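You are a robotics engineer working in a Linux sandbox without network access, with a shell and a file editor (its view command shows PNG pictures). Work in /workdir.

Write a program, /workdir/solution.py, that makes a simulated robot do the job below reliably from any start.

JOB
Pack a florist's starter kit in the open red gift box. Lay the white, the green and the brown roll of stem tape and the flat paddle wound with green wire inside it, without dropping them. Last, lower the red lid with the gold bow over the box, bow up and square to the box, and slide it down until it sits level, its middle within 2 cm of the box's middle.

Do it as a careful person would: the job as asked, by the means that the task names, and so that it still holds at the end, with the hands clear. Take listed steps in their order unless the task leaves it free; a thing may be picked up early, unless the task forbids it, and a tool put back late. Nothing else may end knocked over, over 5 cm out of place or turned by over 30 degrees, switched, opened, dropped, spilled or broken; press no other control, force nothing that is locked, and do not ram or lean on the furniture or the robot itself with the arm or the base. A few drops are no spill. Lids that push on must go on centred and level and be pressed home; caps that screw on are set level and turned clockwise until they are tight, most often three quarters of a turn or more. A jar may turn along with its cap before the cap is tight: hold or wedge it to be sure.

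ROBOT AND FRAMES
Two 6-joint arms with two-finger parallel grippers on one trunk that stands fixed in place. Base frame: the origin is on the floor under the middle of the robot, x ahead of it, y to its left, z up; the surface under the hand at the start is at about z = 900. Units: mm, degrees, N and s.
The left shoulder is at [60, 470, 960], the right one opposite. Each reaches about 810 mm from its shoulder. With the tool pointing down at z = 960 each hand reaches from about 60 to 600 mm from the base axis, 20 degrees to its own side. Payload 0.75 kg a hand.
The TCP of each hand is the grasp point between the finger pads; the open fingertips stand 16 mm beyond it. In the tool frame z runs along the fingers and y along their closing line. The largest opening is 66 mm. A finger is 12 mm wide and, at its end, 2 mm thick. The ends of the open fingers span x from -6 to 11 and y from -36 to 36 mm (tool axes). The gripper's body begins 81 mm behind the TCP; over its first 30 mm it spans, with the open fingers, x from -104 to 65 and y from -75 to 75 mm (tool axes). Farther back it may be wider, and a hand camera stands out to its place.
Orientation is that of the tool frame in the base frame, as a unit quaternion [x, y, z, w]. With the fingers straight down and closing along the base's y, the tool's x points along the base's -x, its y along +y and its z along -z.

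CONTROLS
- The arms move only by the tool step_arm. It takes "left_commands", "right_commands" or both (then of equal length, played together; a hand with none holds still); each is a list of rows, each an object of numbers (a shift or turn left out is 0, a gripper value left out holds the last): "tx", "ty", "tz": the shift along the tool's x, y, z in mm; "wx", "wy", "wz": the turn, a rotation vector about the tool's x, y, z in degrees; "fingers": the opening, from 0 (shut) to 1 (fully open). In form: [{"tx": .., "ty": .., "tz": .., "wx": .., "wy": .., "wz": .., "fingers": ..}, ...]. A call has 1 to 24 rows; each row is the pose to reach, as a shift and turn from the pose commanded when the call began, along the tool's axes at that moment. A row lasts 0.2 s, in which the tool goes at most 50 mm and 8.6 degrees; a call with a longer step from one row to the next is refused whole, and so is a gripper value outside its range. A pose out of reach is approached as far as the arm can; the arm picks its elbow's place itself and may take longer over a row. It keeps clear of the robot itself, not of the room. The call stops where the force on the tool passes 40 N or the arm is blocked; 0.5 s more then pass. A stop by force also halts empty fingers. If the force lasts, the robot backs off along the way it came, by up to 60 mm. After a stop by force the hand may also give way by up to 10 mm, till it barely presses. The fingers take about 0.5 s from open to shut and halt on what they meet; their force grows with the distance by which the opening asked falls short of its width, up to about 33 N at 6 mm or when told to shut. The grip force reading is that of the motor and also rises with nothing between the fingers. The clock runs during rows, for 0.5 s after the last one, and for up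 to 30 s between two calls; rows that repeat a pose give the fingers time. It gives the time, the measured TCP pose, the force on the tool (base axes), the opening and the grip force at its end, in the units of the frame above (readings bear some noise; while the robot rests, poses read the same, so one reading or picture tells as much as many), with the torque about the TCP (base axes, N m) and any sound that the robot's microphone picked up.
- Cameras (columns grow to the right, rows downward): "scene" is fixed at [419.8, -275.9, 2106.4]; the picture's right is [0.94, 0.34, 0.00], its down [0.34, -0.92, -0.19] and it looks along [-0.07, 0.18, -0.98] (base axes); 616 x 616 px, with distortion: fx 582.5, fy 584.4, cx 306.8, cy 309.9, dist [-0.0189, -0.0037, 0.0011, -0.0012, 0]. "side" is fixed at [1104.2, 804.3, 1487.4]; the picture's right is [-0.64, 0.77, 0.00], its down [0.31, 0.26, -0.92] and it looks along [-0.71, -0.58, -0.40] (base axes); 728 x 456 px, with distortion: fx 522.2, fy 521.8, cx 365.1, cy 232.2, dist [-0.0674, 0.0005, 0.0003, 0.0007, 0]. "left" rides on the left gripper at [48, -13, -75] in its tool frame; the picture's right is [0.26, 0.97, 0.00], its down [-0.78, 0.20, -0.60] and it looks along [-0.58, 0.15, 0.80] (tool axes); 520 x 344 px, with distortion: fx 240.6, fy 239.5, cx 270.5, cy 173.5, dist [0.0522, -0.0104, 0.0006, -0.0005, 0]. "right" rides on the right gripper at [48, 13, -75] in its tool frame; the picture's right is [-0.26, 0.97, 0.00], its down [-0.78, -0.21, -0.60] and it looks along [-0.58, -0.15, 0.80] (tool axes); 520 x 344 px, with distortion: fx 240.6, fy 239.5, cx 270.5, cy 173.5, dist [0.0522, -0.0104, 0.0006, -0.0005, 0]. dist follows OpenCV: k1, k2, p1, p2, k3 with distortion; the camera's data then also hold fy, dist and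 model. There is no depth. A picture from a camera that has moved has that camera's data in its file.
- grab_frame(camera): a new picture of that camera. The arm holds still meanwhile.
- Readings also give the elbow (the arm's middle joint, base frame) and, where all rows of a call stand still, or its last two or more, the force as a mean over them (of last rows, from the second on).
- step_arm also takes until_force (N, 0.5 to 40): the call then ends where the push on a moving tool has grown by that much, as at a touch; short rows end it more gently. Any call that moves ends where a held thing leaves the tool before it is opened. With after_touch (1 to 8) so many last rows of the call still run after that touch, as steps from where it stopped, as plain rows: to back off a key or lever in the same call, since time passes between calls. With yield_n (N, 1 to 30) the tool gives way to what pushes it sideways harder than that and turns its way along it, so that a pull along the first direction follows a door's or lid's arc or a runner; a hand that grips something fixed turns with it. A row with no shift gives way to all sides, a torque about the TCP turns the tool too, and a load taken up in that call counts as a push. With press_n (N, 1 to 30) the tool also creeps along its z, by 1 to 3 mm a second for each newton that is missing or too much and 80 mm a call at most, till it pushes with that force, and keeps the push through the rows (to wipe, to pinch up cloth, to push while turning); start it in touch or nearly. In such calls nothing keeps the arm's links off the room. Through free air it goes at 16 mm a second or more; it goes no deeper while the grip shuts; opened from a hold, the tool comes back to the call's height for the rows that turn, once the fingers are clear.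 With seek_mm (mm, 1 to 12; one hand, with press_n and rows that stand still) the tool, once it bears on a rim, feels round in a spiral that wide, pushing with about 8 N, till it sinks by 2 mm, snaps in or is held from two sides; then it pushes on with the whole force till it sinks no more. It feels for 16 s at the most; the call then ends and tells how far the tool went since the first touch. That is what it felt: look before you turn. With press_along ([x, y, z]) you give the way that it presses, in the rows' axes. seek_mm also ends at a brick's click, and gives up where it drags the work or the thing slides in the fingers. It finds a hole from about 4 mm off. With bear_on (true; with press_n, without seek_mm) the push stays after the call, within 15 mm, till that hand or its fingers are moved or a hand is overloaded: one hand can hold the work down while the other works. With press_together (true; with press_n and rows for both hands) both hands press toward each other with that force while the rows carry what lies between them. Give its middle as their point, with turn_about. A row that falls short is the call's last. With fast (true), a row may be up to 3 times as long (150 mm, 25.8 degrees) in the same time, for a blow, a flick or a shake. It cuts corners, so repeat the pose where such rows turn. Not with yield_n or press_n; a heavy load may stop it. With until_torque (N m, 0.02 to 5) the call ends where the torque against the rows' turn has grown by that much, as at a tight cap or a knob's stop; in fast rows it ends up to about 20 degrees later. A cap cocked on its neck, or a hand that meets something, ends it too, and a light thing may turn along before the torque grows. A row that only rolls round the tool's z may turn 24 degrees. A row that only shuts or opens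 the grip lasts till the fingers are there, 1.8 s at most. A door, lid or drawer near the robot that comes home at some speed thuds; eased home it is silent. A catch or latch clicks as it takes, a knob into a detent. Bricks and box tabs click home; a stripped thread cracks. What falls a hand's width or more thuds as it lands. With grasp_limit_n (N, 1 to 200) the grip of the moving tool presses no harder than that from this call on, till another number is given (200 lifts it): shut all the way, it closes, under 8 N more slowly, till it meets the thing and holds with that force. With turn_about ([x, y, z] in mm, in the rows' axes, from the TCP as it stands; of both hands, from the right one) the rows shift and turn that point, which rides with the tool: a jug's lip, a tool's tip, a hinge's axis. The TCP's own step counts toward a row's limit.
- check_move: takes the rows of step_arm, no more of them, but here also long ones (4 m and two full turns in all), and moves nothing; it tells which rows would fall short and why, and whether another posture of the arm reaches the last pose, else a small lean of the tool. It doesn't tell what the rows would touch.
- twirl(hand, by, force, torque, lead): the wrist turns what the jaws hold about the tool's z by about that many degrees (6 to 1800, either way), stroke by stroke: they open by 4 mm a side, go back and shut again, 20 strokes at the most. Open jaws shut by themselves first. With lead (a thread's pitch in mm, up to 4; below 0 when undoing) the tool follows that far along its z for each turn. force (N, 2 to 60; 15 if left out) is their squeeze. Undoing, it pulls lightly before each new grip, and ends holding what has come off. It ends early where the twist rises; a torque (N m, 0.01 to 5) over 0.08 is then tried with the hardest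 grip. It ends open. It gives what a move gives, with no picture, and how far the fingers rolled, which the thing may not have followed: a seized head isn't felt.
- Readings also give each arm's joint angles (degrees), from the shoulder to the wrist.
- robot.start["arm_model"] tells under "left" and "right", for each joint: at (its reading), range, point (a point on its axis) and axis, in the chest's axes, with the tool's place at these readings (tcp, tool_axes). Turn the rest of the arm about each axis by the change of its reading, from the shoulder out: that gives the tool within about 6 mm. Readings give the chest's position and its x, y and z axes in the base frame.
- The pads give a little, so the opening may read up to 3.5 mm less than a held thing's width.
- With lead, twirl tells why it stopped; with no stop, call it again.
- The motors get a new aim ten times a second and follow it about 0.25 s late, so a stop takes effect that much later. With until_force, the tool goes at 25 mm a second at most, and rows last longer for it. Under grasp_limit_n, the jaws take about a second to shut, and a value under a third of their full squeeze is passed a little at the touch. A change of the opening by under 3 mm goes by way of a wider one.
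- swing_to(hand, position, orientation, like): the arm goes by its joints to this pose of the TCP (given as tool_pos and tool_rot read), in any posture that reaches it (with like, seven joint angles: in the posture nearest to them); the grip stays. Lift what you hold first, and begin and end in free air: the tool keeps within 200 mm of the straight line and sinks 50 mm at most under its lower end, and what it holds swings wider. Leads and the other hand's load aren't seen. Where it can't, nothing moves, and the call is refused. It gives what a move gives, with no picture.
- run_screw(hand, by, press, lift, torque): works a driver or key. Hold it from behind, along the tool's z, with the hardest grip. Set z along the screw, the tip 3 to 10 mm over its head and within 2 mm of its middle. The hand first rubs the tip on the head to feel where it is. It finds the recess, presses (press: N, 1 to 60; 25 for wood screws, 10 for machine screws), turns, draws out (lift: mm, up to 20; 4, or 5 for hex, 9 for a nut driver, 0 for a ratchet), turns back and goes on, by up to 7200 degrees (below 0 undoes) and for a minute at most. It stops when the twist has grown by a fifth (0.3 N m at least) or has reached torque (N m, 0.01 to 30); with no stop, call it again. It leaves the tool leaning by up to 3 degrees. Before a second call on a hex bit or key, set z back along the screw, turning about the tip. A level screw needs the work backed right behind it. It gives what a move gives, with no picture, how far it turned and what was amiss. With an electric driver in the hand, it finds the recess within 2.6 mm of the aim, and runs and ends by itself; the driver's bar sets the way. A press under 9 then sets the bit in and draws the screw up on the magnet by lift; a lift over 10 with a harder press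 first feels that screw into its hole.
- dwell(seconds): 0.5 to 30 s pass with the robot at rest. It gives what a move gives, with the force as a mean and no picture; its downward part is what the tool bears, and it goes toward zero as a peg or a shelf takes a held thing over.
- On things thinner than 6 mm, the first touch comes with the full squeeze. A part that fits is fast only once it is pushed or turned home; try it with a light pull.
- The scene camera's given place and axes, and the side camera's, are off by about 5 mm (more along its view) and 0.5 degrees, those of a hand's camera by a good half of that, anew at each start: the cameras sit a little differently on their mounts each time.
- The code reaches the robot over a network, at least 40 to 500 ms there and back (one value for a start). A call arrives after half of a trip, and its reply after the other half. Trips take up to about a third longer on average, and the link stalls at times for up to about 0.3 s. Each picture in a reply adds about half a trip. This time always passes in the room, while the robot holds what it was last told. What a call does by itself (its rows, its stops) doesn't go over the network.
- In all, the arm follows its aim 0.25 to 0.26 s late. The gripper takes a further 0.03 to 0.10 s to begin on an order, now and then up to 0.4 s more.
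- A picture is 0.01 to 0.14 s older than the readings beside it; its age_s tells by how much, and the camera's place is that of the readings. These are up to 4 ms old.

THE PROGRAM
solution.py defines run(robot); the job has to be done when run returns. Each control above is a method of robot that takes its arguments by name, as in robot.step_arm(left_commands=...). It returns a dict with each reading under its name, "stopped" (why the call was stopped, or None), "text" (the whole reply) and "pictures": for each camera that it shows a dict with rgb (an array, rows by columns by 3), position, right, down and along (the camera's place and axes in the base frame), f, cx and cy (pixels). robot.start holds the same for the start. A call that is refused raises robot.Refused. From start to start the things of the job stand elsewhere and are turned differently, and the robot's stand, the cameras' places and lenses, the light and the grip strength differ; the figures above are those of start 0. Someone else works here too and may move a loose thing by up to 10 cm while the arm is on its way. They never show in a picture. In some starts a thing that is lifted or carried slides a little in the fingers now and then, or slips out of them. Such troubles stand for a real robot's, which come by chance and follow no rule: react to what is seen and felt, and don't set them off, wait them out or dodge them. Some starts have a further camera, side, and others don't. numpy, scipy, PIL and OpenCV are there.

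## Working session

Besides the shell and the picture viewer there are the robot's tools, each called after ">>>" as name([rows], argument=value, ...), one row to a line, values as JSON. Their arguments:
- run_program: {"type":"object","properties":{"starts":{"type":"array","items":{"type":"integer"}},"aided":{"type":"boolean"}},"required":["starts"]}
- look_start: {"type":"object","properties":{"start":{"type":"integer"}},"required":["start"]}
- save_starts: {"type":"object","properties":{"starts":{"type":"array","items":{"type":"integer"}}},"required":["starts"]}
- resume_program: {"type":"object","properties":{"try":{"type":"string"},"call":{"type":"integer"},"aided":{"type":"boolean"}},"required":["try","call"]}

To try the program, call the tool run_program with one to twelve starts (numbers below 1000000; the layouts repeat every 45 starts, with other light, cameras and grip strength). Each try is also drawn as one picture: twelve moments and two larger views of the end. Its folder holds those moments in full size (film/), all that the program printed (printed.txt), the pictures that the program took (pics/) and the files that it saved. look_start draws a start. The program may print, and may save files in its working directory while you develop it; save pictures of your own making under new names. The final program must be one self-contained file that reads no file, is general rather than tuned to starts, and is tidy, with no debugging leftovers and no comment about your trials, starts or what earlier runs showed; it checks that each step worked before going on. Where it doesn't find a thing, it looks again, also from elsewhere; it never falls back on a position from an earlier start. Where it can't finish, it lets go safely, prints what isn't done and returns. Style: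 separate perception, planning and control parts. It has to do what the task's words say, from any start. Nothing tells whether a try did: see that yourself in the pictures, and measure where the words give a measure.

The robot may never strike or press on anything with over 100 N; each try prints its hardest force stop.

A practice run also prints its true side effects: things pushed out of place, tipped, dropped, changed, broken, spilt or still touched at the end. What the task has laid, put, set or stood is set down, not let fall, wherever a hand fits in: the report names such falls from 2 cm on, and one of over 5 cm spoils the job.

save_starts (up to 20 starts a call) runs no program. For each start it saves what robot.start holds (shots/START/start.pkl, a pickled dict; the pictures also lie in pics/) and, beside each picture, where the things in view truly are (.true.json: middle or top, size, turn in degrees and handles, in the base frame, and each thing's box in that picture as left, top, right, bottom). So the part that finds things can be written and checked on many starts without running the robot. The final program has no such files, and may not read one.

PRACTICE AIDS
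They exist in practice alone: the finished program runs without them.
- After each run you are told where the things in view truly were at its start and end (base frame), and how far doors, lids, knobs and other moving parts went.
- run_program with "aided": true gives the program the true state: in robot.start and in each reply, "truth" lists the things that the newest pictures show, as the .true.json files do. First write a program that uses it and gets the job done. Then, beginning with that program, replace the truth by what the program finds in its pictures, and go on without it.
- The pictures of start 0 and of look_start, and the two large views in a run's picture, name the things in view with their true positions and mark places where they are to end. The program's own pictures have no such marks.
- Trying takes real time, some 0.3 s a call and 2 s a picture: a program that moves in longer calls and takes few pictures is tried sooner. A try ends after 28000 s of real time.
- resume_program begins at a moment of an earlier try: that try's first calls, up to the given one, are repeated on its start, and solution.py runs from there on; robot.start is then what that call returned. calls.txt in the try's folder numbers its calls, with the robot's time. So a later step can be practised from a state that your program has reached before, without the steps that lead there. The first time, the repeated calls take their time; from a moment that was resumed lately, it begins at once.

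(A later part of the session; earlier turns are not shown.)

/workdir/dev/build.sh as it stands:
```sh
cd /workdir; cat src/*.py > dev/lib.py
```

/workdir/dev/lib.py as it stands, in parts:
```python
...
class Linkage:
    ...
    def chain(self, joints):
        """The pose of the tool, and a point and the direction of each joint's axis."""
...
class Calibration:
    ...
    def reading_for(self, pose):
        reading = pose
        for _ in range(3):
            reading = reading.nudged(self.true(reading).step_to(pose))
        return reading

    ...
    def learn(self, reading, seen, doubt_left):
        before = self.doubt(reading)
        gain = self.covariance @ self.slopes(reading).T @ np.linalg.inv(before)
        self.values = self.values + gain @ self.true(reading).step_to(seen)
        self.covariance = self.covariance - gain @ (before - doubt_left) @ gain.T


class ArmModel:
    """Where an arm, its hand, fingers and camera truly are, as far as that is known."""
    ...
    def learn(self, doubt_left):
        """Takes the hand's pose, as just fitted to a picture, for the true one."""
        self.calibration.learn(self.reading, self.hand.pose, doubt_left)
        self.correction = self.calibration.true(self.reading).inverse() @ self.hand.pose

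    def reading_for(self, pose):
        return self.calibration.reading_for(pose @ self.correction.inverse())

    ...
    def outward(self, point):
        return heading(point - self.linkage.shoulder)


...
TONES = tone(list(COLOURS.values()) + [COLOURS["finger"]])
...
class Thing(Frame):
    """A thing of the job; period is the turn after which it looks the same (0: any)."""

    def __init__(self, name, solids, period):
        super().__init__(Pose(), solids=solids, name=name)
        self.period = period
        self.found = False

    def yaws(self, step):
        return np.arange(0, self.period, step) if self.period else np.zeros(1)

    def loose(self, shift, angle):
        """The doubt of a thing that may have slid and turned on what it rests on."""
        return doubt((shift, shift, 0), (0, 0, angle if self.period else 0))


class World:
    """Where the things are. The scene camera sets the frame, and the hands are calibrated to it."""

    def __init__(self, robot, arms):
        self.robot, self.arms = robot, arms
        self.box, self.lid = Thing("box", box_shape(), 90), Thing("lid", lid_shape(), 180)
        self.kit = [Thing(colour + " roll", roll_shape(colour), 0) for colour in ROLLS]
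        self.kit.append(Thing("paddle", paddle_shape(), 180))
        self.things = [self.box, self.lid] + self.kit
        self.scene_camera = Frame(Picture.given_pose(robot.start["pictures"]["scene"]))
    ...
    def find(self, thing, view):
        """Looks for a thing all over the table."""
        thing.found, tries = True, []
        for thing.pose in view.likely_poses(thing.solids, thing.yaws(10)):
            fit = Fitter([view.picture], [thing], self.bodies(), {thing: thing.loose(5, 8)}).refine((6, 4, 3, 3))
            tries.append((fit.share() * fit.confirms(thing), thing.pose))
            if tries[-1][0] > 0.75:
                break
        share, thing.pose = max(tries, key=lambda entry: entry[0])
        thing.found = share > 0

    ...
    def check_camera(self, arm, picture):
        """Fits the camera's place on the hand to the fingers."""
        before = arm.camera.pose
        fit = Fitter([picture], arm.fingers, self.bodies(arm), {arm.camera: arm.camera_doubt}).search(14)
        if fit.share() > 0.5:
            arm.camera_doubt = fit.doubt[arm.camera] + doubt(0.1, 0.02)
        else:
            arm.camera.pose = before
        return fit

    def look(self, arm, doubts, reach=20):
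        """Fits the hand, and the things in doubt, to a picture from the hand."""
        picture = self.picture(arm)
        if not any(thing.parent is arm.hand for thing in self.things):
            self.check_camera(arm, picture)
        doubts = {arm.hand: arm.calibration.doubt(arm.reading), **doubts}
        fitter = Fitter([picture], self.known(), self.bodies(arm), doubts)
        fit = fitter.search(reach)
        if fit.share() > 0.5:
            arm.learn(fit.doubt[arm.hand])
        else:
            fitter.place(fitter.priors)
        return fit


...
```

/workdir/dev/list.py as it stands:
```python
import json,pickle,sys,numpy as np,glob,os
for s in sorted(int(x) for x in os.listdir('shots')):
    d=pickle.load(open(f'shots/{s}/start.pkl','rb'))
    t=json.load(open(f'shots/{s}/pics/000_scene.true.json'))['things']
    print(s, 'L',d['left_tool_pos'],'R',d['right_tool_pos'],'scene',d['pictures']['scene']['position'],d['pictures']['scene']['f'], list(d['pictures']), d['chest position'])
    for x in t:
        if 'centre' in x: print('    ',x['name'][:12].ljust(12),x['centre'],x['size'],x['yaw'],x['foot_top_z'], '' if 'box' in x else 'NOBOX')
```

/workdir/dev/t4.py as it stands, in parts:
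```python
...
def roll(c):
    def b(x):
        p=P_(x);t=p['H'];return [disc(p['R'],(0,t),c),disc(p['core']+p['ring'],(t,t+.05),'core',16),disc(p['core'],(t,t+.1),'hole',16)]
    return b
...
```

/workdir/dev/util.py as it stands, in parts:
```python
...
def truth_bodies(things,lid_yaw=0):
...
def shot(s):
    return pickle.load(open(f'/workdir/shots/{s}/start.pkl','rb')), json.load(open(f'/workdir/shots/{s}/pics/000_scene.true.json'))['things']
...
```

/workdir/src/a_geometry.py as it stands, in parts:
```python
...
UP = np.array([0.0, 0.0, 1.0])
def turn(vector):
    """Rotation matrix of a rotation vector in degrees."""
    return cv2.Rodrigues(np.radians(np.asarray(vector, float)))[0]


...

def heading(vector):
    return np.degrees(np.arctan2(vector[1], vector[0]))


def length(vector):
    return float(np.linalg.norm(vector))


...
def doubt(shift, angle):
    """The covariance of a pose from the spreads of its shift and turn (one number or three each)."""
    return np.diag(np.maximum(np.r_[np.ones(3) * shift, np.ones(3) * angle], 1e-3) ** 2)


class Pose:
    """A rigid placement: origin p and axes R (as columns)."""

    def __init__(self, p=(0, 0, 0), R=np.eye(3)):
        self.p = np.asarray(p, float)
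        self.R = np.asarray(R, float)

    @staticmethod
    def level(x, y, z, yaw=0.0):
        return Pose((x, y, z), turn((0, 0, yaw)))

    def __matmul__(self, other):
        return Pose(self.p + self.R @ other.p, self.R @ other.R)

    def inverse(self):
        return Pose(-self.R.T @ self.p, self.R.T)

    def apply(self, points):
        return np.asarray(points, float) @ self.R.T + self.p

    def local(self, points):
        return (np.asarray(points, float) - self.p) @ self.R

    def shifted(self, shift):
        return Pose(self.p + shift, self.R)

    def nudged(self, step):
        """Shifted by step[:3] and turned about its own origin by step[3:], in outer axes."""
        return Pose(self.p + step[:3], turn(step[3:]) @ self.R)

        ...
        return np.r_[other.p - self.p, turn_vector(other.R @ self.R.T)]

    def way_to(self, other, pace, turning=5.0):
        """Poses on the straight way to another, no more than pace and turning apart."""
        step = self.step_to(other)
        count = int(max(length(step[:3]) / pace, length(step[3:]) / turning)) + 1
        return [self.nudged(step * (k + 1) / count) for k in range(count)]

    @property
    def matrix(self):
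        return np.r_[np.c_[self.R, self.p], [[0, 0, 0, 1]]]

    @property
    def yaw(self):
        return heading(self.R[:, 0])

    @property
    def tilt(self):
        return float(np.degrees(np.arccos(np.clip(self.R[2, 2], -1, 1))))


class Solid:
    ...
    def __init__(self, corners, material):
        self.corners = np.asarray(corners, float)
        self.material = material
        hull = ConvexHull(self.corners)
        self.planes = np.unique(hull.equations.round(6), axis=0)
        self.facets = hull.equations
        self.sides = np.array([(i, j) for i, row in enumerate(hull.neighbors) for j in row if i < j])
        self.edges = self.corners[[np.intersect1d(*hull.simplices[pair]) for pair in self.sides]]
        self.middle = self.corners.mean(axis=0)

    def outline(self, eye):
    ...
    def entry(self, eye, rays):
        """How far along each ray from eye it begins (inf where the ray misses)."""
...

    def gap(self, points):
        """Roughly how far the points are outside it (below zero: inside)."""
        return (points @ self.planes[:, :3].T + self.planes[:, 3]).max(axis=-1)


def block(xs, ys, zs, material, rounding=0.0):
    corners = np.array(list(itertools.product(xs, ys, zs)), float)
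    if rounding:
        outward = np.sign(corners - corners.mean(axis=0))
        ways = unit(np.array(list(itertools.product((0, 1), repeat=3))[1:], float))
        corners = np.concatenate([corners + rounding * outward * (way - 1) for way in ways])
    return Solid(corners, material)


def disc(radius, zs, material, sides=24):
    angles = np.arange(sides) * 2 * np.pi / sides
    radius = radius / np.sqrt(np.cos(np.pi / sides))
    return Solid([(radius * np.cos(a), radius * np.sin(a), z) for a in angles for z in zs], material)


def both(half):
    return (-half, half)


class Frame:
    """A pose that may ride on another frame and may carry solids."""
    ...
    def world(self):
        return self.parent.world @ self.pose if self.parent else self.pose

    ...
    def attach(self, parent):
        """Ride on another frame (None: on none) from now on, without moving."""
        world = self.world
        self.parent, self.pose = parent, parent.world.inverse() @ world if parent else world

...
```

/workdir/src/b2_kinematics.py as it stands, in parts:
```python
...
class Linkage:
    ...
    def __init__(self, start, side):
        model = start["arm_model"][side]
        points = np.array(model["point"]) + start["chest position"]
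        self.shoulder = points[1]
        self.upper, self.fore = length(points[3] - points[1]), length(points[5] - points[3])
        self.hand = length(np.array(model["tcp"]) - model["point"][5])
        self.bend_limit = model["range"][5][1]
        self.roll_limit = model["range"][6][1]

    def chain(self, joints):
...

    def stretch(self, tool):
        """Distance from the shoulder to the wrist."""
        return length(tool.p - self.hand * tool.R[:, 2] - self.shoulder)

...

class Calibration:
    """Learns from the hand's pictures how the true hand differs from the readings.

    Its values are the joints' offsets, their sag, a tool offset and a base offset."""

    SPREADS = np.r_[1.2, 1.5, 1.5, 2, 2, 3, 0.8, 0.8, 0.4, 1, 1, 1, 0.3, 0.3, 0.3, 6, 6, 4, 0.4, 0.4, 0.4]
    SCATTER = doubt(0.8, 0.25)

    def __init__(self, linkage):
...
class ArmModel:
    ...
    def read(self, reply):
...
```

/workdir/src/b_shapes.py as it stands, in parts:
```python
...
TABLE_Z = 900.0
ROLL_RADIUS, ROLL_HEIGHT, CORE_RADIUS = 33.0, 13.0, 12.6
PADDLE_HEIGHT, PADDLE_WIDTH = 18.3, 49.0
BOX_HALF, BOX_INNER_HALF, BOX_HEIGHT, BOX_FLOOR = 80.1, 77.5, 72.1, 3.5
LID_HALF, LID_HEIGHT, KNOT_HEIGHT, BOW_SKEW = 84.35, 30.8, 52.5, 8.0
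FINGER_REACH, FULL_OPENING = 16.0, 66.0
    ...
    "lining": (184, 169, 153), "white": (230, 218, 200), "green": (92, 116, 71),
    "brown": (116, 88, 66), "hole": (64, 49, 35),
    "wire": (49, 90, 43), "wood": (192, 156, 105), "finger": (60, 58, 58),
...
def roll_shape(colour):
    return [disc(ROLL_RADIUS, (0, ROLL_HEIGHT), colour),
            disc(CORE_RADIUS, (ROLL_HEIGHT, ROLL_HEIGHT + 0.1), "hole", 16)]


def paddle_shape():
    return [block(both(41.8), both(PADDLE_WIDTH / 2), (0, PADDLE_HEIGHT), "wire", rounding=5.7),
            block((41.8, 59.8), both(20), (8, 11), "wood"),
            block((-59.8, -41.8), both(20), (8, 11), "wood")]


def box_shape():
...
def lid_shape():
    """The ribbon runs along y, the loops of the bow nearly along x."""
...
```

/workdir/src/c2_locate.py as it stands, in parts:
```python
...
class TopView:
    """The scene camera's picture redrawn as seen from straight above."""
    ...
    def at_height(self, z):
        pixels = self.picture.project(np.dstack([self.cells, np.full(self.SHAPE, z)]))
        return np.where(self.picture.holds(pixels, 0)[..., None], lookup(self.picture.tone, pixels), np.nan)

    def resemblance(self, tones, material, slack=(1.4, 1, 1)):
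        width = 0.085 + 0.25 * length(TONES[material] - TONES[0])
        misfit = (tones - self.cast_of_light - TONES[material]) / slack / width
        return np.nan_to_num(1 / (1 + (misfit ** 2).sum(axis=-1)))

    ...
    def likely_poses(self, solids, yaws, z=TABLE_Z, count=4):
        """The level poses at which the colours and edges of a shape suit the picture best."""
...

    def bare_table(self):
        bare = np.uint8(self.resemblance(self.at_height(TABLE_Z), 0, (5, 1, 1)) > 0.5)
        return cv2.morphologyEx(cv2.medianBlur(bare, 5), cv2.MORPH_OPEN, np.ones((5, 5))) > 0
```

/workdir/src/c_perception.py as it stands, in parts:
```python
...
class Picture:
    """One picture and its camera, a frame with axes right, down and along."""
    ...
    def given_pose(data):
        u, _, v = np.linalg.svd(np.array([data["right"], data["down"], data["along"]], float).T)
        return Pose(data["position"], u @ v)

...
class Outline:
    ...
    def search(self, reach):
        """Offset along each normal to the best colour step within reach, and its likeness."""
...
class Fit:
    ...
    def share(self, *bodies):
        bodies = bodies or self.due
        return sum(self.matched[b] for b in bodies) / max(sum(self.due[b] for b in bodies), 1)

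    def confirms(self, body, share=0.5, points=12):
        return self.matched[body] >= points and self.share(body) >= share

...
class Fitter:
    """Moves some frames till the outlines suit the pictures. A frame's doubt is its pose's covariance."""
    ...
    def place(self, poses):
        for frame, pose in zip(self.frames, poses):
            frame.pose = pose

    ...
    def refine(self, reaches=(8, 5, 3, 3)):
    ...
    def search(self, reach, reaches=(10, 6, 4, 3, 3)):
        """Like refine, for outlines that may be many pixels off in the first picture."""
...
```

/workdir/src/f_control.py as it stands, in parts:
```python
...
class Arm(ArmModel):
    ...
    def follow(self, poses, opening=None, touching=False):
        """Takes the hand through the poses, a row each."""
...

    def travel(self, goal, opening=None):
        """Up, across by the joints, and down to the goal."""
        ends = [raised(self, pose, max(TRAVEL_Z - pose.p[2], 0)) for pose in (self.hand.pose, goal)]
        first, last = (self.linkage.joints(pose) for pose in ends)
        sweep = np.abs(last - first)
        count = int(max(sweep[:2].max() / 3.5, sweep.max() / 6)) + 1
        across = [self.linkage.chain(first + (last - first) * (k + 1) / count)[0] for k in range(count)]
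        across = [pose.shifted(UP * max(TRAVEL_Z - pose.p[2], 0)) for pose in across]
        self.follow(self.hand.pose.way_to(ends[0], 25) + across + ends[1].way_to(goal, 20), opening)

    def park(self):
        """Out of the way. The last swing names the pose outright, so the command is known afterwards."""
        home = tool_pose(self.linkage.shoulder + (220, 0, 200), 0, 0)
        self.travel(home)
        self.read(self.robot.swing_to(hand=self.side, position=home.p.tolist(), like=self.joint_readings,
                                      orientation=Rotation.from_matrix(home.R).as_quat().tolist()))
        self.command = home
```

View /workdir/v/a.png

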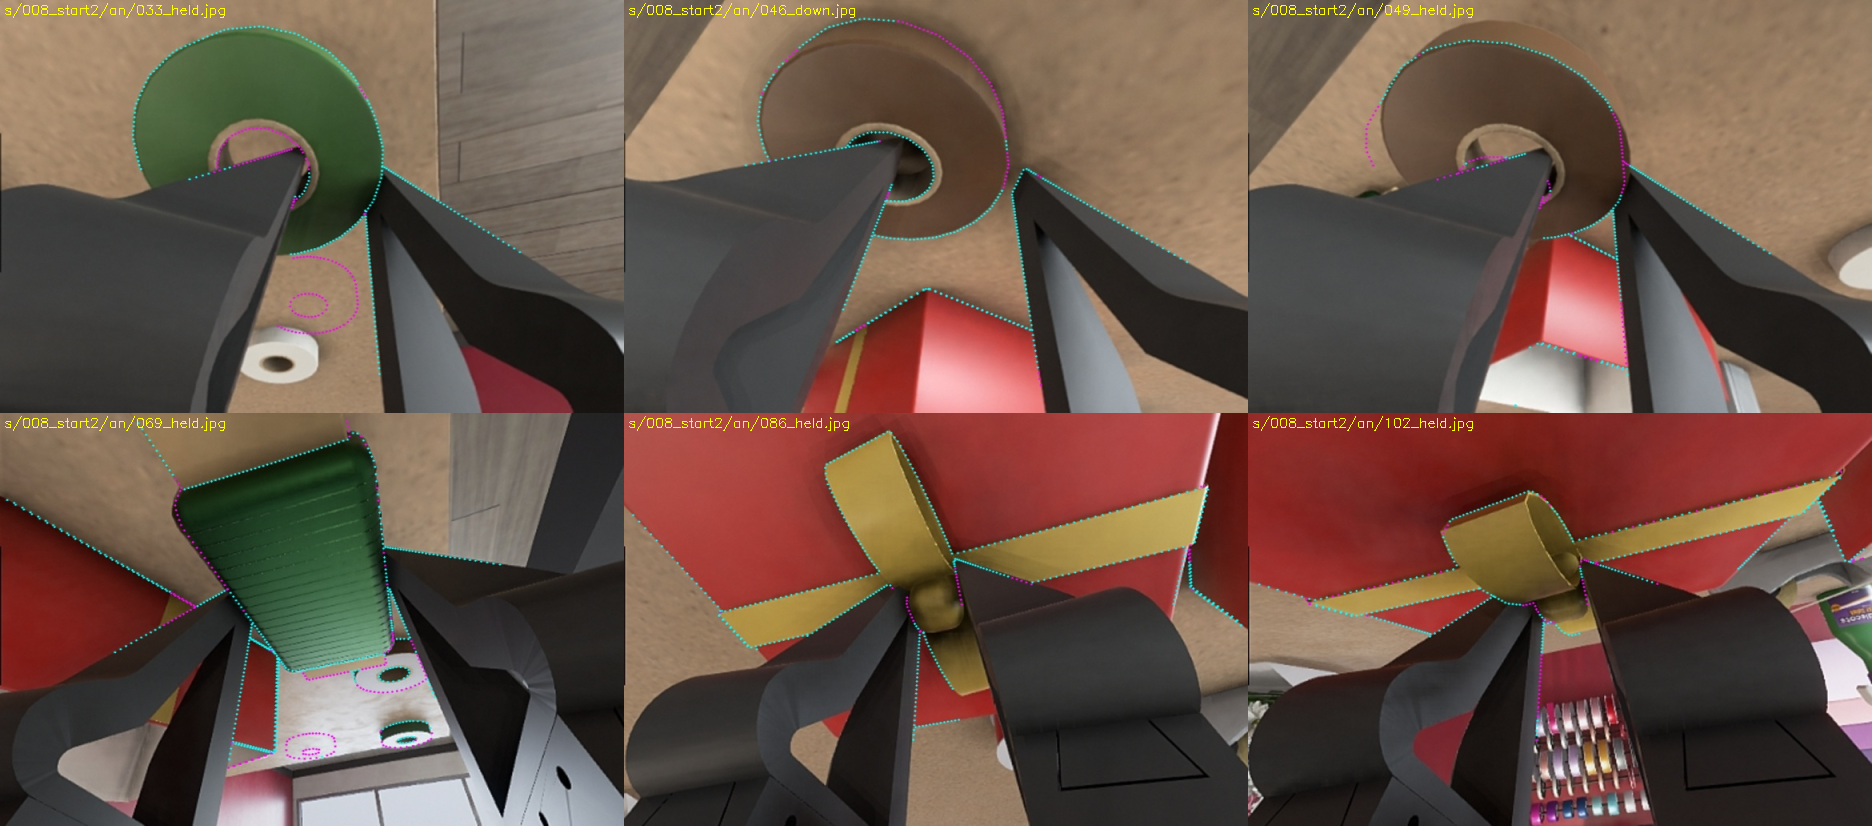

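```bash
cd /workdir; python3 - <<'EOF'
import pickle
d=pickle.load(open('shots/0/start.pkl','rb'))
for h in ('left','right'): print(d['arm_model'][h]['range'], d['arm_model'][h]['at'])
p='src/a_geometry.py'; s=open(p).read()
s=s.replace('''def heading(vector):
    return np.degrees(np.arctan2(vector[1], vector[0]))
''','''def heading(vectors):
    return np.degrees(np.arctan2(vectors[..., 1], vectors[..., 0]))


def direction(angles):
    """Level unit vectors with these headings."""
    angles = np.radians(angles)
    return np.stack([np.cos(angles), np.sin(angles), 0 * angles], axis=-1)
''')
s=s.replace('''    """A rigid placement: origin p and axes R (as columns)."""''','''    """A rigid placement: origin p and axes R (as columns). It may also hold an array of them."""''')
s=s.replace('''    def __matmul__(self, other):
        return Pose(self.p + self.R @ other.p, self.R @ other.R)
''','''    @staticmethod
    def array(poses):
        return Pose([pose.p for pose in poses], [pose.R for pose in poses])

    def __getitem__(self, index):
        return Pose(self.p[index], self.R[index])

    def __matmul__(self, other):
        return Pose(self.p + (self.R @ other.p[..., None])[..., 0], self.R @ other.R)
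''')
s=s.replace('''        return np.asarray(points, float) @ self.R.T + self.p
''','''        turned = np.asarray(points, float) @ np.swapaxes(self.R, -1, -2)
        return turned + (self.p if self.p.ndim == 1 else self.p[..., None, :])
''')
s=s.replace('''    @property
    def matrix(self):
        return np.r_[np.c_[self.R, self.p], [[0, 0, 0, 1]]]

''','')
s=s.replace("return heading(self.R[:, 0])","return heading(self.R[..., 0])")
s=s.replace('''    def gap(self, points):
        local = self.world.local(points)
        return np.min([solid.gap(local) for solid in self.solids], axis=0)
''','''    def corners(self):
        return self.world.apply(np.concatenate([solid.corners for solid in self.solids]))

    def gap(self, points, above=-np.inf, most=15.0):
        """How far the points are from those of its solids that stand higher than above, up to most."""
        pose, corners = self.world, self.corners()
        gaps = np.full(points.shape[:-1], most)
        near = np.all((points > corners.min(axis=0) - most) & (points < corners.max(axis=0) + most), axis=-1)
        local = pose.local(points[near])
        for solid in self.solids:
            if pose.apply(solid.corners)[:, 2].max() > above:
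                gaps[near] = np.minimum(gaps[near], solid.gap(local))
        return gaps
''')
s=s.replace('''def block(xs''','''def dotted(corners, spacing):
    """Points along the closed line through the corners."""
    return np.concatenate([np.linspace(a, b, int(length(b - a) / spacing) + 1, endpoint=False)
                           for a, b in zip(corners, np.roll(corners, -1, axis=0))])


def block(xs''')
s=s.replace("        self.middle = self.corners.mean(axis=0)\n","")
open(p,'w').write(s)

p='src/b_shapes.py'; s=open(p).read()
s=s.replace('''            disc(CORE_RADIUS, (ROLL_HEIGHT, ROLL_HEIGHT + 0.1), "hole", 16)]''','''            disc(CORE_RADIUS + 2, (ROLL_HEIGHT, ROLL_HEIGHT + 0.05), "core", 16),
            disc(CORE_RADIUS, (ROLL_HEIGHT, ROLL_HEIGHT + 0.1), "hole", 16)]''')
s=s.replace('"hole": (64, 49, 35),','"core": (176, 146, 110), "hole": (64, 49, 35),')
open(p,'w').write(s)

p='src/b2_kinematics.py'; s=open(p).read()
a=s.index('    def stretch(self, tool):'); b=s.index('class Calibration')
s=s[:a]+'''    def wrist(self, tool):
        return tool.p - self.hand * tool.R[..., 2] - self.shoulder

    def stretch(self, tool):
        """Distance from the shoulder to the wrist."""
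        return np.linalg.norm(self.wrist(tool), axis=-1)

    def joints(self, tool):
        """Joint angles with the elbow up and the wrist bent downward."""
        wrist, span = self.wrist(tool), self.stretch(tool)
        cosine = (span ** 2 - self.upper ** 2 - self.fore ** 2) / (2 * self.upper * self.fore)
        elbow = np.arccos(np.clip(cosine, -1, 1))
        shoulder = (np.arccos(wrist[..., 2] / span)
                    - np.arctan2(self.fore * np.sin(elbow), self.upper + self.fore * np.cos(elbow)))
        waist, pitch = heading(wrist), np.asarray(shoulder + elbow)[..., None]
        along, across = direction(waist) * np.sin(pitch) + UP * np.cos(pitch), direction(waist + 90)
        m = np.stack([np.cross(across, along), across, along], axis=-2) @ tool.R
        bend = np.degrees(np.arccos(np.clip(m[..., 2, 2], -1, 1)))
        return np.stack([waist, np.degrees(shoulder), np.degrees(elbow),
                         heading(m[..., 2]), bend, heading(m[..., 2, :] * (-1, 1, 1))], axis=-1)


'''+s[b:]
s=s.replace('''        self.bend_limit = model["range"][5][1]
        self.roll_limit = model["range"][6][1]
''','')
open(p,'w').write(s)
EOF
```

```text
[[-175.0, 175.0], [-104.0, 70.0], [0.0, 0.0], [2.0, 178.0], [-175.0, 175.0], [-105.0, 126.0], [-175.0, 175.0]] [-44.66, -13.45, 0.0, 86.69, -0.04, 108.46, -44.66]
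[[-175.0, 175.0], [-104.0, 70.0], [0.0, 0.0], [2.0, 178.0], [-175.0, 175.0], [-105.0, 126.0], [-175.0, 175.0]] [60.43, 25.6, 0.0, 33.72, 0.01, 121.38, 60.33]
```

```bash
cd /workdir; cat > src/d_world.py <<'EOF'


class Thing(Frame):
    """A thing of the job; period is the turn after which it looks the same (0: any)."""

    def __init__(self, name, solids, period):
        super().__init__(Pose(), solids=solids, name=name)
        self.period = period
        self.found = False

    def yaws(self, step):
        return np.arange(0, self.period, step) if self.period else np.zeros(1)

    def loose(self, shift, angle):
        """The doubt of a thing that may have slid and turned on what it rests on."""
        return doubt((shift, shift, 0), (0, 0, angle if self.period else 0))

    def foot(self):
        """The middles of small patches under it, and points round its edge, in its own axes."""
        flat = np.concatenate([solid.corners for solid in self.solids]) * (1, 1, 0)
        edge = dotted(flat[ConvexHull(flat[:, :2]).vertices], 10)
        return np.concatenate([edge * scale for scale in (1, 0.8, 0.55)])


class Table:
    """Where the table is bare, and where things stand on it that aren't part of the job."""

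    CLUTTER_HEIGHT = 85.0

    def __init__(self, view, bodies):
        self.view = view
        bare = view.bare_table()
        count, labels, stats, _ = cv2.connectedComponentsWithStats(np.uint8(bare))
        main = labels == 1 + stats[1:, cv2.CC_STAT_AREA].argmax()
        top = cv2.fillConvexPoly(np.zeros(view.SHAPE, np.uint8), cv2.convexHull(cv2.findNonZero(np.uint8(main))), 1)
        clutter = np.uint8((top > 0) & ~bare & ~view.hidden_by(bodies))
        clutter = cv2.morphologyEx(clutter, cv2.MORPH_OPEN, np.ones((6, 6)))
        self.to_clutter, self.to_edge = (view.CELL * cv2.distanceTransform(mask, cv2.DIST_L2, 5)
                                         for mask in (1 - clutter, top))

    def at(self, distances, points):
        cells = np.clip(np.rint((points[..., :2] - self.view.CORNER) / self.view.CELL),
                        0, np.array(self.view.SHAPE) - 1).astype(int)
        return distances[cells[..., 0], cells[..., 1]]

    def gap(self, points):
        return np.maximum(self.at(self.to_clutter, points), points[..., 2] - TABLE_Z - self.CLUTTER_HEIGHT)

    def inside(self, points):
        return self.at(self.to_edge, points)


class World:
    """Where the things are. The scene camera sets the frame, and the hands are calibrated to it."""

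    def __init__(self, robot, arms):
        self.robot, self.arms = robot, arms
        self.box, self.lid = Thing("box", box_shape(), 90), Thing("lid", lid_shape(), 180)
        self.rolls = [Thing(colour + " roll", roll_shape(colour), 0) for colour in ("white", "green", "brown")]
        self.paddle = Thing("paddle", paddle_shape(), 180)
        self.kit = self.rolls + [self.paddle]
        self.things = [self.box, self.lid] + self.kit
        self.table = None
        pictures = robot.start["pictures"]
        self.scene_camera = Frame(Picture.given_pose(pictures["scene"]))
        for arm in arms:
            arm.camera = Frame(arm.reading.inverse() @ Picture.given_pose(pictures[arm.side]), arm.hand)

    def picture(self, arm=None):
        name, camera = (arm.side, arm.camera) if arm else ("scene", self.scene_camera)
        return Picture(self.robot.grab_frame(camera=name)["pictures"][name], camera)

    def known(self):
        return [thing for thing in self.things if thing.found]

    def bodies(self):
        """All that may hide something."""
        return self.known() + [part for arm in self.arms for part in [arm.hand] + arm.fingers + arm.links]

    def load(self, arm):
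        return next((thing for thing in self.things if thing.parent is arm.hand), None)

    def find(self, thing, view):
        """Looks for a thing all over the table."""
        thing.found, tries = True, []
        for thing.pose in view.likely_poses(thing.solids, thing.yaws(10)):
            fit = Fitter([view.picture], [thing], self.bodies(), {thing: thing.loose(5, 8)}).refine((6, 4, 3, 3))
            tries.append((fit.share() * fit.confirms(thing), thing.pose))
            if tries[-1][0] > 0.75:
                break
        share, thing.pose = max(tries, key=lambda entry: entry[0])
        thing.found = share > 0

    def survey(self):
        """Checks on all that stands on the table in a picture of the scene camera."""
        picture = self.picture()
        view = TopView(picture)
        for thing in self.things:
            if thing.parent:
                continue
            if thing.found:
                fit = Fitter([picture], [thing], self.bodies(), {thing: thing.loose(4, 4)}).refine((5, 3, 3))
                if fit.confirms(thing, 0.55) or fit.due[thing] < 12:
                    continue
            self.find(thing, view)
        if self.table is None and self.known():
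            doubts = {thing: thing.loose(30, 10) for thing in self.known()}
            doubts[self.scene_camera] = doubt((5, 5, 9), 0.5)
            Fitter([picture], self.known(), self.bodies(), doubts).refine((4, 3, 3))
        self.table = Table(view, self.bodies())

    def check_camera(self, arm, picture):
        """Fits the camera's place on the hand to the fingers."""
        before = arm.camera.pose
        fit = Fitter([picture], arm.fingers, self.bodies(), {arm.camera: arm.camera_doubt}).search(14)
        if fit.share() > 0.5:
            arm.camera_doubt = fit.doubt[arm.camera] + doubt(0.1, 0.02)
        else:
            arm.camera.pose = before

    def look(self, arm, doubts, reach=12, with_scene=False):
        """Fits the hand, and the things in doubt, to a picture from the hand."""
        pictures = [self.picture(arm)] + ([self.picture()] if with_scene else [])
        if not self.load(arm):
            self.check_camera(arm, pictures[0])
        fitter = Fitter(pictures, self.known(), self.bodies(),
                        {arm.hand: arm.calibration.doubt(arm.reading), **doubts})
        fit = fitter.refine((10, 6, 4, 3))
        if fit.share(*doubts) < 0.7:
            near = fit, [frame.pose for frame in fitter.frames]
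            fitter.place(fitter.priors)
            fit = fitter.search(reach)
            if fit.merit < near[0].merit + 0.03:
                fit = near[0]
                fitter.place(near[1])
        if fit.share(*doubts) > 0.45:
            arm.learn(fit.doubt[arm.hand])
        else:
            fitter.place(fitter.priors)
        return fit
EOF
python3 - <<'EOF'
p='/workdir/src/c2_locate.py'; s=open(p).read()
a=s.index('    def bare_table')
s=s[:a]+'''    def bare_table(self):
        """Cells of the table's colour, also where shaded or reddened by the light from the box."""
        misfit = self.at_height(TABLE_Z) - self.cast_of_light - TONES[0]
        misfit[..., 1] -= np.clip(misfit[..., 1], 0, 0.2)
        bare = np.uint8(((misfit / (0.43, 0.085, 0.085)) ** 2).sum(axis=-1) < 1)
        return cv2.morphologyEx(cv2.medianBlur(bare, 5), cv2.MORPH_OPEN, np.ones((5, 5))) > 0

    def hidden_by(self, bodies):
        eye, hidden = self.picture.camera.world.p, np.zeros(self.SHAPE, np.uint8)
        for body in bodies:
            sights = body.corners() - eye
            shadow = eye + sights * (TABLE_Z - eye[2]) / sights[:, 2:]
            cells = (shadow[:, :2] - self.CORNER) / self.CELL
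            cv2.fillConvexPoly(hidden, cv2.convexHull(np.int32(cells[:, ::-1].round())), 1)
        return cv2.dilate(hidden, np.ones((7, 7))) > 0
'''
s=s.replace('''    def resemblance(self, tones, material, slack=(1.4, 1, 1)):
        width = 0.085 + 0.25 * length(TONES[material] - TONES[0])
        misfit = (tones - self.cast_of_light - TONES[material]) / slack / width
''','''    def resemblance(self, tones, material):
        width = 0.085 + 0.25 * length(TONES[material] - TONES[0])
        misfit = (tones - self.cast_of_light - TONES[material]) / (1.4, 1, 1) / width
''')
open(p,'w').write(s)
p='/workdir/src/b_shapes.py'; s=open(p).read()
s=s.replace("LID_HALF, LID_HEIGHT, KNOT_HEIGHT, BOW_SKEW = 84.35, 30.8, 52.5, 8.0","LID_HALF, LID_HEIGHT, LID_DEPTH, KNOT_HEIGHT, BOW_SKEW = 84.35, 30.8, 28.0, 52.5, 8.0")
open(p,'w').write(s)
EOF
cat > src/e_planning.py <<'EOF'


# ======================================================================================
# Planning: which arm takes a thing, how, and where it sets it down
# ======================================================================================

STRETCH_LIMIT = 587.0
EMPTY_TRAVEL_Z = 1080.0
CARRY_Z = TABLE_Z + BOX_HEIGHT + 32
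HOOK_TILT, HOOK_DEPTH, HOOK_CLEAR, HOOK_PUSH = 7.0, 8.0, 8.0, 6.0


def tool_pose(point, facing, lean):
    """The fingers close across the facing, and lean from straight down toward it."""
    return Pose(point, turn(facing * UP) @ turn((0, 180 - lean, 0)))


def raised(arm, pose, height):
    """The pose higher up, and leaning outward as much more as the arm needs to reach it."""
    pose = pose.shifted(height * UP)
    axis = direction(arm.outward(pose.p) - 90)
    for _ in range(6):
        excess = arm.stretch(pose) - STRETCH_LIMIT
        if excess < 0.2:
            break
        pose = pose.nudged(np.r_[0, 0, 0, axis * min(excess / 3, 12)])
    return pose


def pinch(point, lean, ground):
    """The hand that has a point between its pads, with the fingertips just clear of the ground."""
    sine, cosine = np.sin(np.radians(lean)), np.cos(np.radians(lean))
    depth = (point[2] - ground - 2.5 - 5.3 * sine) / cosine
    return tool_pose(point, 0, lean) @ Pose((-3, 0, depth - FINGER_REACH))


def hand_points(opening):
    """Points on the edges of the fingers and of the underside of the gripper."""
    lines = []
    for side in (-1, 1):
        edges = [[(x0, 0.5, FINGER_REACH), (x1, 24, -40), (x2, 29, -52), (x2, 29, -80), (x2, 3, -80), (x2, 3, -50)]
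                 for x0, x1, x2 in ((-2, -19, -27), (8.5, 20, 24))]
        lines += [(np.array(edge) + (0, opening / 2, 0)) * (1, side, 1) for edge in edges]
    for (x0, x1), y, z in (((-22, 34), 77, -80), ((-104, -22), 25, -80), ((34, 65), 32, -72)):
        lines.append(np.array([(x0, -y, z), (x1, -y, z), (x1, y, z), (x0, y, z)], float))
    return np.concatenate([dotted(line, 9) for line in lines])


@dataclass
class Handling:
    """The ways to hold a thing (hand poses in its axes), its width in them and the opening round it."""
    grips: Pose
    costs: np.ndarray
    width: float
    opening: float


def handling(points, leans, ground, cost_of_lean, width, opening):
    ways = list(itertools.product(points, leans))
    return Handling(Pose.array([pinch(point, lean, ground) for point, lean in ways]),
                    np.array([cost_of_lean * lean + 0.03 * abs(point[0]) for point, lean in ways]), width, opening)


ROLL_HANDLING = handling([(0, y, 8) for y in both(21.5)], (0, 6, 12, 17, 22, 27, 32), 0, 0.08, 21.2, 39)
PADDLE_HANDLING = handling([(x, 0, 9) for x in (0, -20)], (0, 10, 18, 25, 32, 39), 0, 0.05, 49.3, 64)
LID_HANDLING = handling([(0, 0, 42)], (0, 10, 18, 25, 31, 37, 43, 49), LID_HEIGHT, 0.04, 15.3, 42)


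@dataclass
class Leg:
    """One carry: the arm, the thing's pose to start from, the hand on it, and the pose to end in."""
    arm: ArmModel
    start: Pose
    grip: Pose
    end: Pose
    final: bool
    merit: float


class Planner:
    """Rates ways of carrying one thing by the room that they leave, in mm; under ROOM is too tight."""

    ROOM, AMPLE, RELAY_COST = 2.0, 9.0, 2.5
    YAWS = np.arange(0, 360, 15.0)

    def __init__(self, world, thing):
        self.world, self.thing = world, thing
        self.handling = (LID_HANDLING if thing is world.lid else
                         PADDLE_HANDLING if thing is world.paddle else ROLL_HANDLING)
        self.others = [other for other in world.known() if other is not thing]
        self.hand_points = hand_points(self.handling.opening)
        self.foot = thing.foot()

    def room(self, points, ground):
        gaps = [other.gap(points, ground + 1.5) for other in self.others] + [self.world.table.gap(points)]
        return np.min(gaps, axis=0).min(axis=-1)

    def rate(self, arm, poses, grips):
        """The merit of each of the thing's poses (rows) with each grip (columns) for an arm."""
        hands = poses[:, None] @ grips
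        sample = raised(arm, tool_pose(poses.p.mean(axis=0), arm.outward(poses.p.mean(axis=0)), 0), 0)
        readings = hands.shifted(arm.linkage.wrist(arm.reading_for(sample)) - arm.linkage.wrist(sample))
        joints, spare = arm.linkage.joints(readings), STRETCH_LIMIT - arm.linkage.stretch(readings)
        roll, bend, facing = np.abs(np.moveaxis(joints[..., 3:], -1, 0))
        possible = (spare > 0) & (spare < 320) & (roll < 95) & (bend > 18) & (bend < 118) & (facing < 112)
        merit = np.where(possible, np.minimum(self.ROOM + 0.15 * spare, self.AMPLE), -np.inf)
        for ground in np.unique(poses.p[:, 2].round()):
            chosen = possible & (poses.p[:, 2].round() == ground)[:, None]
            if chosen.any():
                merit[chosen] = np.minimum(merit[chosen], self.room(hands[chosen].apply(self.hand_points), ground))
        return np.where(merit >= self.ROOM, merit - 0.008 * facing, -np.inf)

    def alike(self, pose):
        """The poses in which the thing would lie just as in this one."""
        yaws = np.arange(0, 360, self.thing.period) if self.thing.period else self.YAWS
        return Pose.array([pose @ Pose.level(0, 0, 0, yaw) for yaw in yaws])

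    def lid_goals(self):
        """The lid square on the box, as high as where it has to be level."""
        box = self.world.box.world
        return Pose.array([box @ Pose.level(0, 0, BOX_HEIGHT, yaw) for yaw in range(0, 360, 90)]), np.zeros(4)

    def packing_goals(self):
        """Poses in the box, on its floor or on what lies there, with the most that each may merit."""
        box = self.world.box.world
        packed = [other for other in self.others if other.parent is self.world.box]
        spots = [(x, y) for x, y in itertools.product(range(-42, 43, 7), repeat=2)
                 if packed or np.hypot(x, y) < 26]
        poses, merits = [], []
        for (x, y), yaw in itertools.product(spots + [other.pose.p[:2] for other in packed], self.thing.yaws(15)):
            pose = box @ Pose.level(x, y, BOX_FLOOR, yaw)
            pose, footing = self.lowered(pose, packed)
            merit = min(0.45 * footing - 4, self.world.box.gap(pose.apply(self.foot) + UP, pose.p[2] + 1.5).min())
            if merit >= self.ROOM and pose.p[2] + PADDLE_HEIGHT < box.p[2] + BOX_HEIGHT - 3:
                poses.append(self.alike(pose))
                merits += [merit - 0.08 * max(np.hypot(x, y) - 12, 0)] * len(poses[-1].p)
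        if not poses:
            return None
        return Pose(np.concatenate([a.p for a in poses]), np.concatenate([a.R for a in poses])), np.array(merits)

    def lowered(self, pose, packed):
        """The pose come to rest on what is under it, and how far it is from tipping off."""
        points = pose.apply(self.foot)
        heights, bearing = np.full(len(points), pose.p[2]), np.ones(len(points), bool)
        for other in sorted(packed, key=lambda other: other.world.p[2]):
            top = other.corners()[:, 2].max()
            gaps = other.gap(points * (1, 1, 0) + (top - 6) * UP)
            heights[gaps < 4], bearing[gaps < 4] = top, gaps[gaps < 4] < 1
        arms = (points - pose.p)[bearing & (heights > heights.max() - 1)]
        footing = (arms @ direction(self.YAWS).T).max(axis=0).min() if len(arms) else 0
        return pose.shifted((heights.max() - pose.p[2]) * UP), footing

    def table_spots(self):
        """Spots between the arms where the thing lies clear of all else, however it is turned."""
        radius = np.linalg.norm(self.foot, axis=1).max()
        spots = np.array([(x, y, TABLE_Z) for x in range(290, 640, 35) for y in range(-315, 316, 35)], float)
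        for spot in spots[self.world.table.inside(spots) > 0.7 * radius + 25]:
            poses = Pose.array([Pose.level(*spot, yaw) for yaw in self.YAWS])
            room = self.room(poses.apply(self.foot) + 6 * UP, TABLE_Z) - 4
            if room.max() >= self.ROOM:
                yield poses, np.where(room >= self.ROOM, room, -np.inf)

    def next_leg(self, holder=None):
        """The best leg to the goal, or to a spot on the table from where the goal can be reached."""
        thing, ways, arms = self.thing, self.handling, self.world.arms
        goals = self.lid_goals() if thing is self.world.lid else self.packing_goals()
        if goals is None:
            return None
        if holder:
            starts, grips, costs = Pose.array([thing.world]), Pose.array([thing.pose.inverse()]), np.zeros(1)
            taking = {holder: np.full((1, 1), self.AMPLE)}
        else:
            starts, grips, costs = self.alike(thing.world), ways.grips, ways.costs
            taking = {arm: self.rate(arm, starts, grips) for arm in arms}

        def best_leg(arm, ends, limits, final):
            merits = np.minimum(self.rate(arm, ends, grips), limits[:, None])
            merits = joined(taking[arm].max(axis=0), merits) - costs
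            end, grip = np.unravel_index(merits.argmax(), merits.shape)
            return Leg(arm, starts[taking[arm][:, grip].argmax()], grips[grip], ends[end], final,
                       merits[end, grip] - self.RELAY_COST * (not final))

        legs = [best_leg(arm, *goals, True) for arm in taking]
        if max(leg.merit for leg in legs) < self.AMPLE - self.RELAY_COST - 1.5:
            ending = {arm: np.minimum(self.rate(arm, goals[0], ways.grips), goals[1][:, None]).max(axis=0)
                      for arm in arms}
            alike = len(self.alike(Pose()).p)
            for poses, room in self.table_spots():
                onward = np.max([(joined(ending[arm], self.rate(arm, poses, ways.grips)) - ways.costs).max(axis=1)
                                 for arm in arms if ending[arm].max() > -np.inf] + [room - np.inf], axis=0)
                onward = np.minimum(np.tile(onward.reshape(alike, -1).max(axis=0), alike), room)
                if onward.max() - self.RELAY_COST > max(leg.merit for leg in legs):
                    legs += [best_leg(arm, poses, onward, False) for arm in taking]
        leg = max(legs, key=lambda leg: leg.merit)
        return leg if leg.merit > -np.inf else None


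def joined(first, second):
    """The merit of two steps together: mostly that of the worse one."""
    return 0.85 * np.minimum(first, second) + 0.15 * np.maximum(first, second)
EOF
python3 - <<'EOF'
p='/workdir/src/f_control.py'; s=open(p).read()
a=s.index('    def travel'); b=s.index('    def park')
s=s[:a]+'''    def travel(self, goal, height=EMPTY_TRAVEL_Z, opening=None):
        """Up to the height, across by the joints, and down to the goal."""
        ends = [raised(self, pose, max(height - pose.p[2], 0)) for pose in (self.hand.pose, goal)]
        first, last = (self.linkage.joints(pose) for pose in ends)
        sweep = np.abs(last - first)
        count = int(max(sweep[:2].max() / 3, sweep.max() / 6)) + 1
        across = [self.linkage.chain(first + (last - first) * (k + 1) / count)[0] for k in range(count)]
        across = [pose.shifted(UP * max(height - pose.p[2], 0)) for pose in across]
        self.follow(self.hand.pose.way_to(ends[0], 20) + ends[:1] + across + ends[1].way_to(goal, 20), opening)

'''+s[b:]
open(p,'w').write(s)
EOF
sh dev/build.sh
cat > dev/t12.py <<'EOF'
from util import *
import time,sys
class Fake:
    def __init__(s,d): s.start=d
    def grab_frame(s,camera): return s.start
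def setup(s):
    d,t=shot(s); R=Fake(d); arms=[ArmModel(d,h) for h in ('left','right')]; w=World(R,arms); B=truth_bodies(t)
    for th in w.things: th.pose=B[th.name.split()[0]].pose; th.found=True
    w.scene_camera.pose=pickle.load(open('/workdir/dev/cams.pkl','rb'))[s]
    w.table=Table(TopView(w.picture()),w.bodies()); return w
if __name__=='__main__':
  for s in eval(sys.argv[1]):
    w=setup(s); out=f'{s:2d}'; t0=time.time()
    for th in w.kit+[w.lid]:
        out+=' | '+th.name[0]
        for k in range(3):
            leg=Planner(w,th).next_leg()
            if leg is None: out+=' NONE'; break
            lean=180-leg.grip.tilt
            out+=f' {leg.arm.side[0].upper()}{lean:.0f}:{leg.merit:.1f}'
            th.pose=leg.end
            if leg.final:
                th.attach(w.box)
                if th is not w.lid: out+=f'@{th.pose.p[0]:.0f},{th.pose.p[1]:.0f},{th.pose.p[2]:.0f}'
                break
            out+=f'({leg.end.p[0]:.0f},{leg.end.p[1]:.0f})'
    print(out,'%.0fs'%(time.time()-t0),flush=True)
EOF
(python3 dev/t12.py "range(0,15)" > /tmp/a.txt 2>&1 & python3 dev/t12.py "range(15,30)" > /tmp/b.txt 2>&1; wait); cat /tmp/a.txt /tmp/b.txt
```

```text
 0 | w L22:3.3@21,0,4 | g L32:4.9@14,0,17 | b L32:5.1@14,0,30 | p R39:3.6@14,7,43 | l R49:-0.7 21s
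 1 | w L22:3.0@0,21,4 | g L32:4.6@0,14,17 | b L32:4.9@0,21,30 | p R0:3.6(325,-105) L32:5.6@0,14,43 | l R31:-2.9(360,-70) L43:-0.4 30s
 2 | w L27:0.7@21,0,4 | g L32:1.5@14,0,17 | b R32:2.0@7,7,30 | p R39:4.8@0,7,43 | l R43:-0.4 20s
 3 | w L27:-0.8(360,-105) R17:6.7@-21,7,4 | g L0:3.1(325,35) R12:5.1@-28,7,17 | b R22:5.5@-21,7,30 | p R25:5.3@-14,7,43 | l R25:0.2 32s
 4 | w L27:0.6@0,-21,4 | g L32:0.9@0,-14,17 | b R27:3.1@0,-21,30 | p R0:2.7(325,-210) R39:4.5@0,-14,43 | l R43:-0.5 33s
 5 | w L17:6.9@-7,21,4 | g L22:7.1@-7,21,17 | b L22:7.2@-7,21,30 | p L25:5.8@-7,14,43 | l R31:-2.8(360,-35) L25:0.3 16s
 6 | w L6:0.5(395,0) R22:3.1@21,0,4 | g L0:2.9(360,70) R32:4.7@14,0,17 | b R32:4.8@21,0,30 | p R25:3.6@14,7,43 | l R0:-1.6(360,-315) R43:-0.5 27s
 7 | w L17:4.8@0,-21,4 | g L22:5.7@0,-14,17 | b L27:6.5@0,-14,30 | p L25:5.9@0,-7,43 | l R37:-2.6(360,-35) L31:0.1 17s
 8 | w L32:2.6(325,0) R6:8.4@21,7,4 | g L0:5.7(325,0) R6:8.4@21,7,17 | b R6:8.4@21,7,30 | p R10:6.5@14,7,43 | l R10:0.9 48s
 9 | w L22:4.2@-21,0,4 | g L27:5.1@-14,0,17 | b L32:5.9@-14,0,30 | p L32:5.9@-7,0,43 | l R10:-2.0(360,-105) L37:-0.3 14s
10 | w L27:0.6@-21,-0,4 | g L27:1.4@-21,7,17 | b L32:2.8@-21,14,30 | p L32:3.2@-14,7,43 | l NONE 13s
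11 | w L22:2.4@0,-21,4 | g L32:4.6@0,-14,17 | b L32:4.8@0,-21,30 | p R0:1.4(325,0) L32:3.8@-7,-14,43 | l R0:-2.2(360,-175) L49:-1.3 36s
12 | w L12:1.2(360,-35) R22:3.9@-21,0,4 | g L0:2.6(360,105) R32:4.4@-14,-0,17 | b R27:5.2@-14,-7,30 | p R32:5.9@-7,-7,43 | l R43:-0.5 18s
13 | w L32:2.7(325,-105) R12:7.8@7,21,4 | g L12:3.7(325,70) R22:6.8@7,21,17 | b R17:7.6@7,21,30 | p R18:6.3@7,14,43 | l R18:0.5 26s
14 | w L22:2.9@0,-21,4 | g L32:4.6@0,-14,17 | b L32:4.7@0,-21,30 | p L39:4.4@0,-14,43 | l R49:-0.7 20s
15 | w L0:2.1(325,70) R22:4.4@21,0,4 | g R27:5.1@14,0,17 | b R32:6.2@14,0,30 | p R0:3.5(325,-210) R39:5.5@7,0,43 | l R37:-0.2 21s
16 | w L22:4.2@0,-21,4 | g L27:5.2@0,-14,17 | b R27:6.4@0,-14,30 | p R32:6.0@0,-7,43 | l R31:0.0 18s
17 | w L22:1.5@21,-0,4 | g L32:3.1@14,-0,17 | b L32:3.7@14,7,30 | p R39:5.5@7,7,43 | l R0:-1.6(360,-315) R43:-0.5 27s
18 | w L32:-1.5(395,105) L22:3.6@-0,-21,4 | g L32:4.7@0,-14,17 | b L32:4.9@0,-14,30 | p R25:2.3(325,0) L32:5.6@0,-14,43 | l NONE 37s
19 | w L17:4.7@21,0,4 | g L22:5.7@21,0,17 | b L27:6.6@21,0,30 | p L25:5.6@14,0,43 | l R10:-2.0(360,-105) L37:-0.3 14s
20 | w L27:0.6@-7,21,4 | g L32:2.0@0,14,17 | b R32:4.3@0,21,30 | p R32:5.5@0,14,43 | l R43:-0.5 20s
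21 | w L17:6.0@21,0,4 | g L17:5.7@21,7,17 | b L22:7.0@21,7,30 | p R0:3.6(325,-105) L32:5.7@14,7,43 | l R0:-2.2(360,-175) L49:-1.3 21s
22 | w L17:4.3@-21,0,4 | g L22:5.4@-21,0,17 | b L27:6.3@-21,0,30 | p L25:5.6@-14,0,43 | l R0:-1.3(360,-70) L31:0.1 14s
23 | w L32:-0.5(395,105) L17:6.5@21,7,4 | g L22:6.9@21,7,17 | b L22:7.2@21,7,30 | p L25:5.9@14,7,43 | l R25:-2.1(395,-35) L25:0.2 21s
24 | w L22:3.8@-0,-21,4 | g L32:4.7@0,-14,17 | b L27:5.3@7,-14,30 | p R25:2.5(325,35) L32:6.0@7,-7,43 | l R0:-2.3(360,-175) L49:-1.3 25s
25 | w L17:5.2@0,21,4 | g L22:5.8@0,21,17 | b L27:6.7@0,21,30 | p L32:5.4@0,14,43 | l R0:-2.3(360,-175) L49:-1.3 12s
26 | w L22:4.3@-21,0,4 | g L32:4.7@-14,0,17 | b L32:5.6@-14,0,30 | p R39:5.5@-7,0,43 | l R43:-0.5 16s
27 | w L27:3.5@14,21,4 | g L12:4.9@-35,-35,4 | b L22:5.3@-14,-7,17 | p R0:3.7(325,-70) L32:5.9@-7,-7,30 | l NONE 27s
28 | w L17:4.7@-0,-21,4 | g L22:5.6@-0,-21,17 | b L27:6.5@-0,-21,30 | p L25:6.0@0,-14,43 | l R49:-0.7 16s
29 | w L22:2.2@0,-21,4 | g L32:4.0@0,-14,17 | b L32:4.5@-7,-14,30 | p R32:5.2@-7,-7,43 | l R43:-0.4 22s
```

```bash
cd /workdir; python3 - <<'EOF'
p='/workdir/src/e_planning.py'; s=open(p).read()
s=s.replace('''        return Pose.array([box @ Pose.level(0, 0, BOX_HEIGHT, yaw) for yaw in range(0, 360, 90)]), np.zeros(4)''',
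'''        poses = [box @ Pose.level(0, 0, BOX_HEIGHT, yaw) for yaw in range(0, 360, 90)]
        return Pose.array(poses), np.full(len(poses), self.AMPLE)''')
s=s.replace("(0, 10, 18, 25, 31, 37, 43, 49), LID_HEIGHT, 0.04","(0, 10, 18, 25, 31, 37, 43, 49, 55), LID_HEIGHT, 0.05")
open(p,'w').write(s)
p='/workdir/dev/t12.py'; s=open(p).read()
s=s.replace("for th in w.kit+[w.lid]:","""for th in w.kit+[w.lid]:
        if len(sys.argv)>2 and th is not w.lid: th.pose=w.box.pose; th.attach(w.box); continue""")
open(p,'w').write(s)
EOF
sh dev/build.sh
(python3 dev/t12.py "range(0,15)" l > /tmp/a.txt 2>&1 & python3 dev/t12.py "range(15,30)" l > /tmp/b.txt 2>&1; wait); cat /tmp/a.txt /tmp/b.txt; python3 dev/list.py | grep -A6 -E "^(18|27) " | cut -c1-90 | grep -E "lid|gift"
```

```text
 0 | l R0:4.1(360,-140) L49:6.2 3s
 1 | l R25:1.9(395,-140) L55:5.6 4s
 2 | l R55:4.3 3s
 3 | l R43:6.0 0s
 4 | l R0:2.3(395,-175) R55:4.2 7s
 5 | l R43:2.4(360,-35) L37:7.0 4s
 6 | l R0:3.4(360,-105) R55:5.4 2s
 7 | l R37:2.4(360,-35) L43:6.5 4s
 8 | l R25:7.1 0s
 9 | l R10:3.0(395,-140) L55:5.7 3s
10 | l R0:-1.5(430,-175) L55:-0.3 4s
11 | l R0:3.4(360,-140) L55:5.3 3s
12 | l R55:4.9 2s
13 | l R31:6.8 0s
14 | l R55:2.4 3s
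15 | l R49:5.9 0s
16 | l R43:6.1 0s
17 | l R0:3.1(395,-175) R55:5.0 7s
18 | l NONE 5s
19 | l R10:3.3(395,-105) L49:6.2 4s
20 | l R55:5.2 0s
21 | l R0:4.0(360,-140) L49:6.1 3s
22 | l R0:3.9(360,-140) L49:6.1 3s
23 | l R25:3.1(395,-70) L43:6.5 3s
24 | l R0:3.6(360,-140) L55:5.7 3s
25 | l R0:4.2(360,-140) L49:6.3 3s
26 | l R55:5.2 0s
27 | l NONE 4s
28 | l R49:1.6 5s
29 | l R55:3.2 3s
     box lid      [681.0, -89.0, 926.0] [169.0, 169.0, 52.0] 89.0 [900.0, 952.0] 
     gift box     [595.0, 120.0, 936.0] [161.0, 161.0, 72.0] -90.0 [900.0, 972.0] 
     box lid      [595.0, -154.0, 926.0] [169.0, 169.0, 52.0] 108.0 [900.0, 952.0] 
     gift box     [579.0, 138.0, 936.0] [161.0, 161.0, 72.0] -101.0 [900.0, 972.0] 
```

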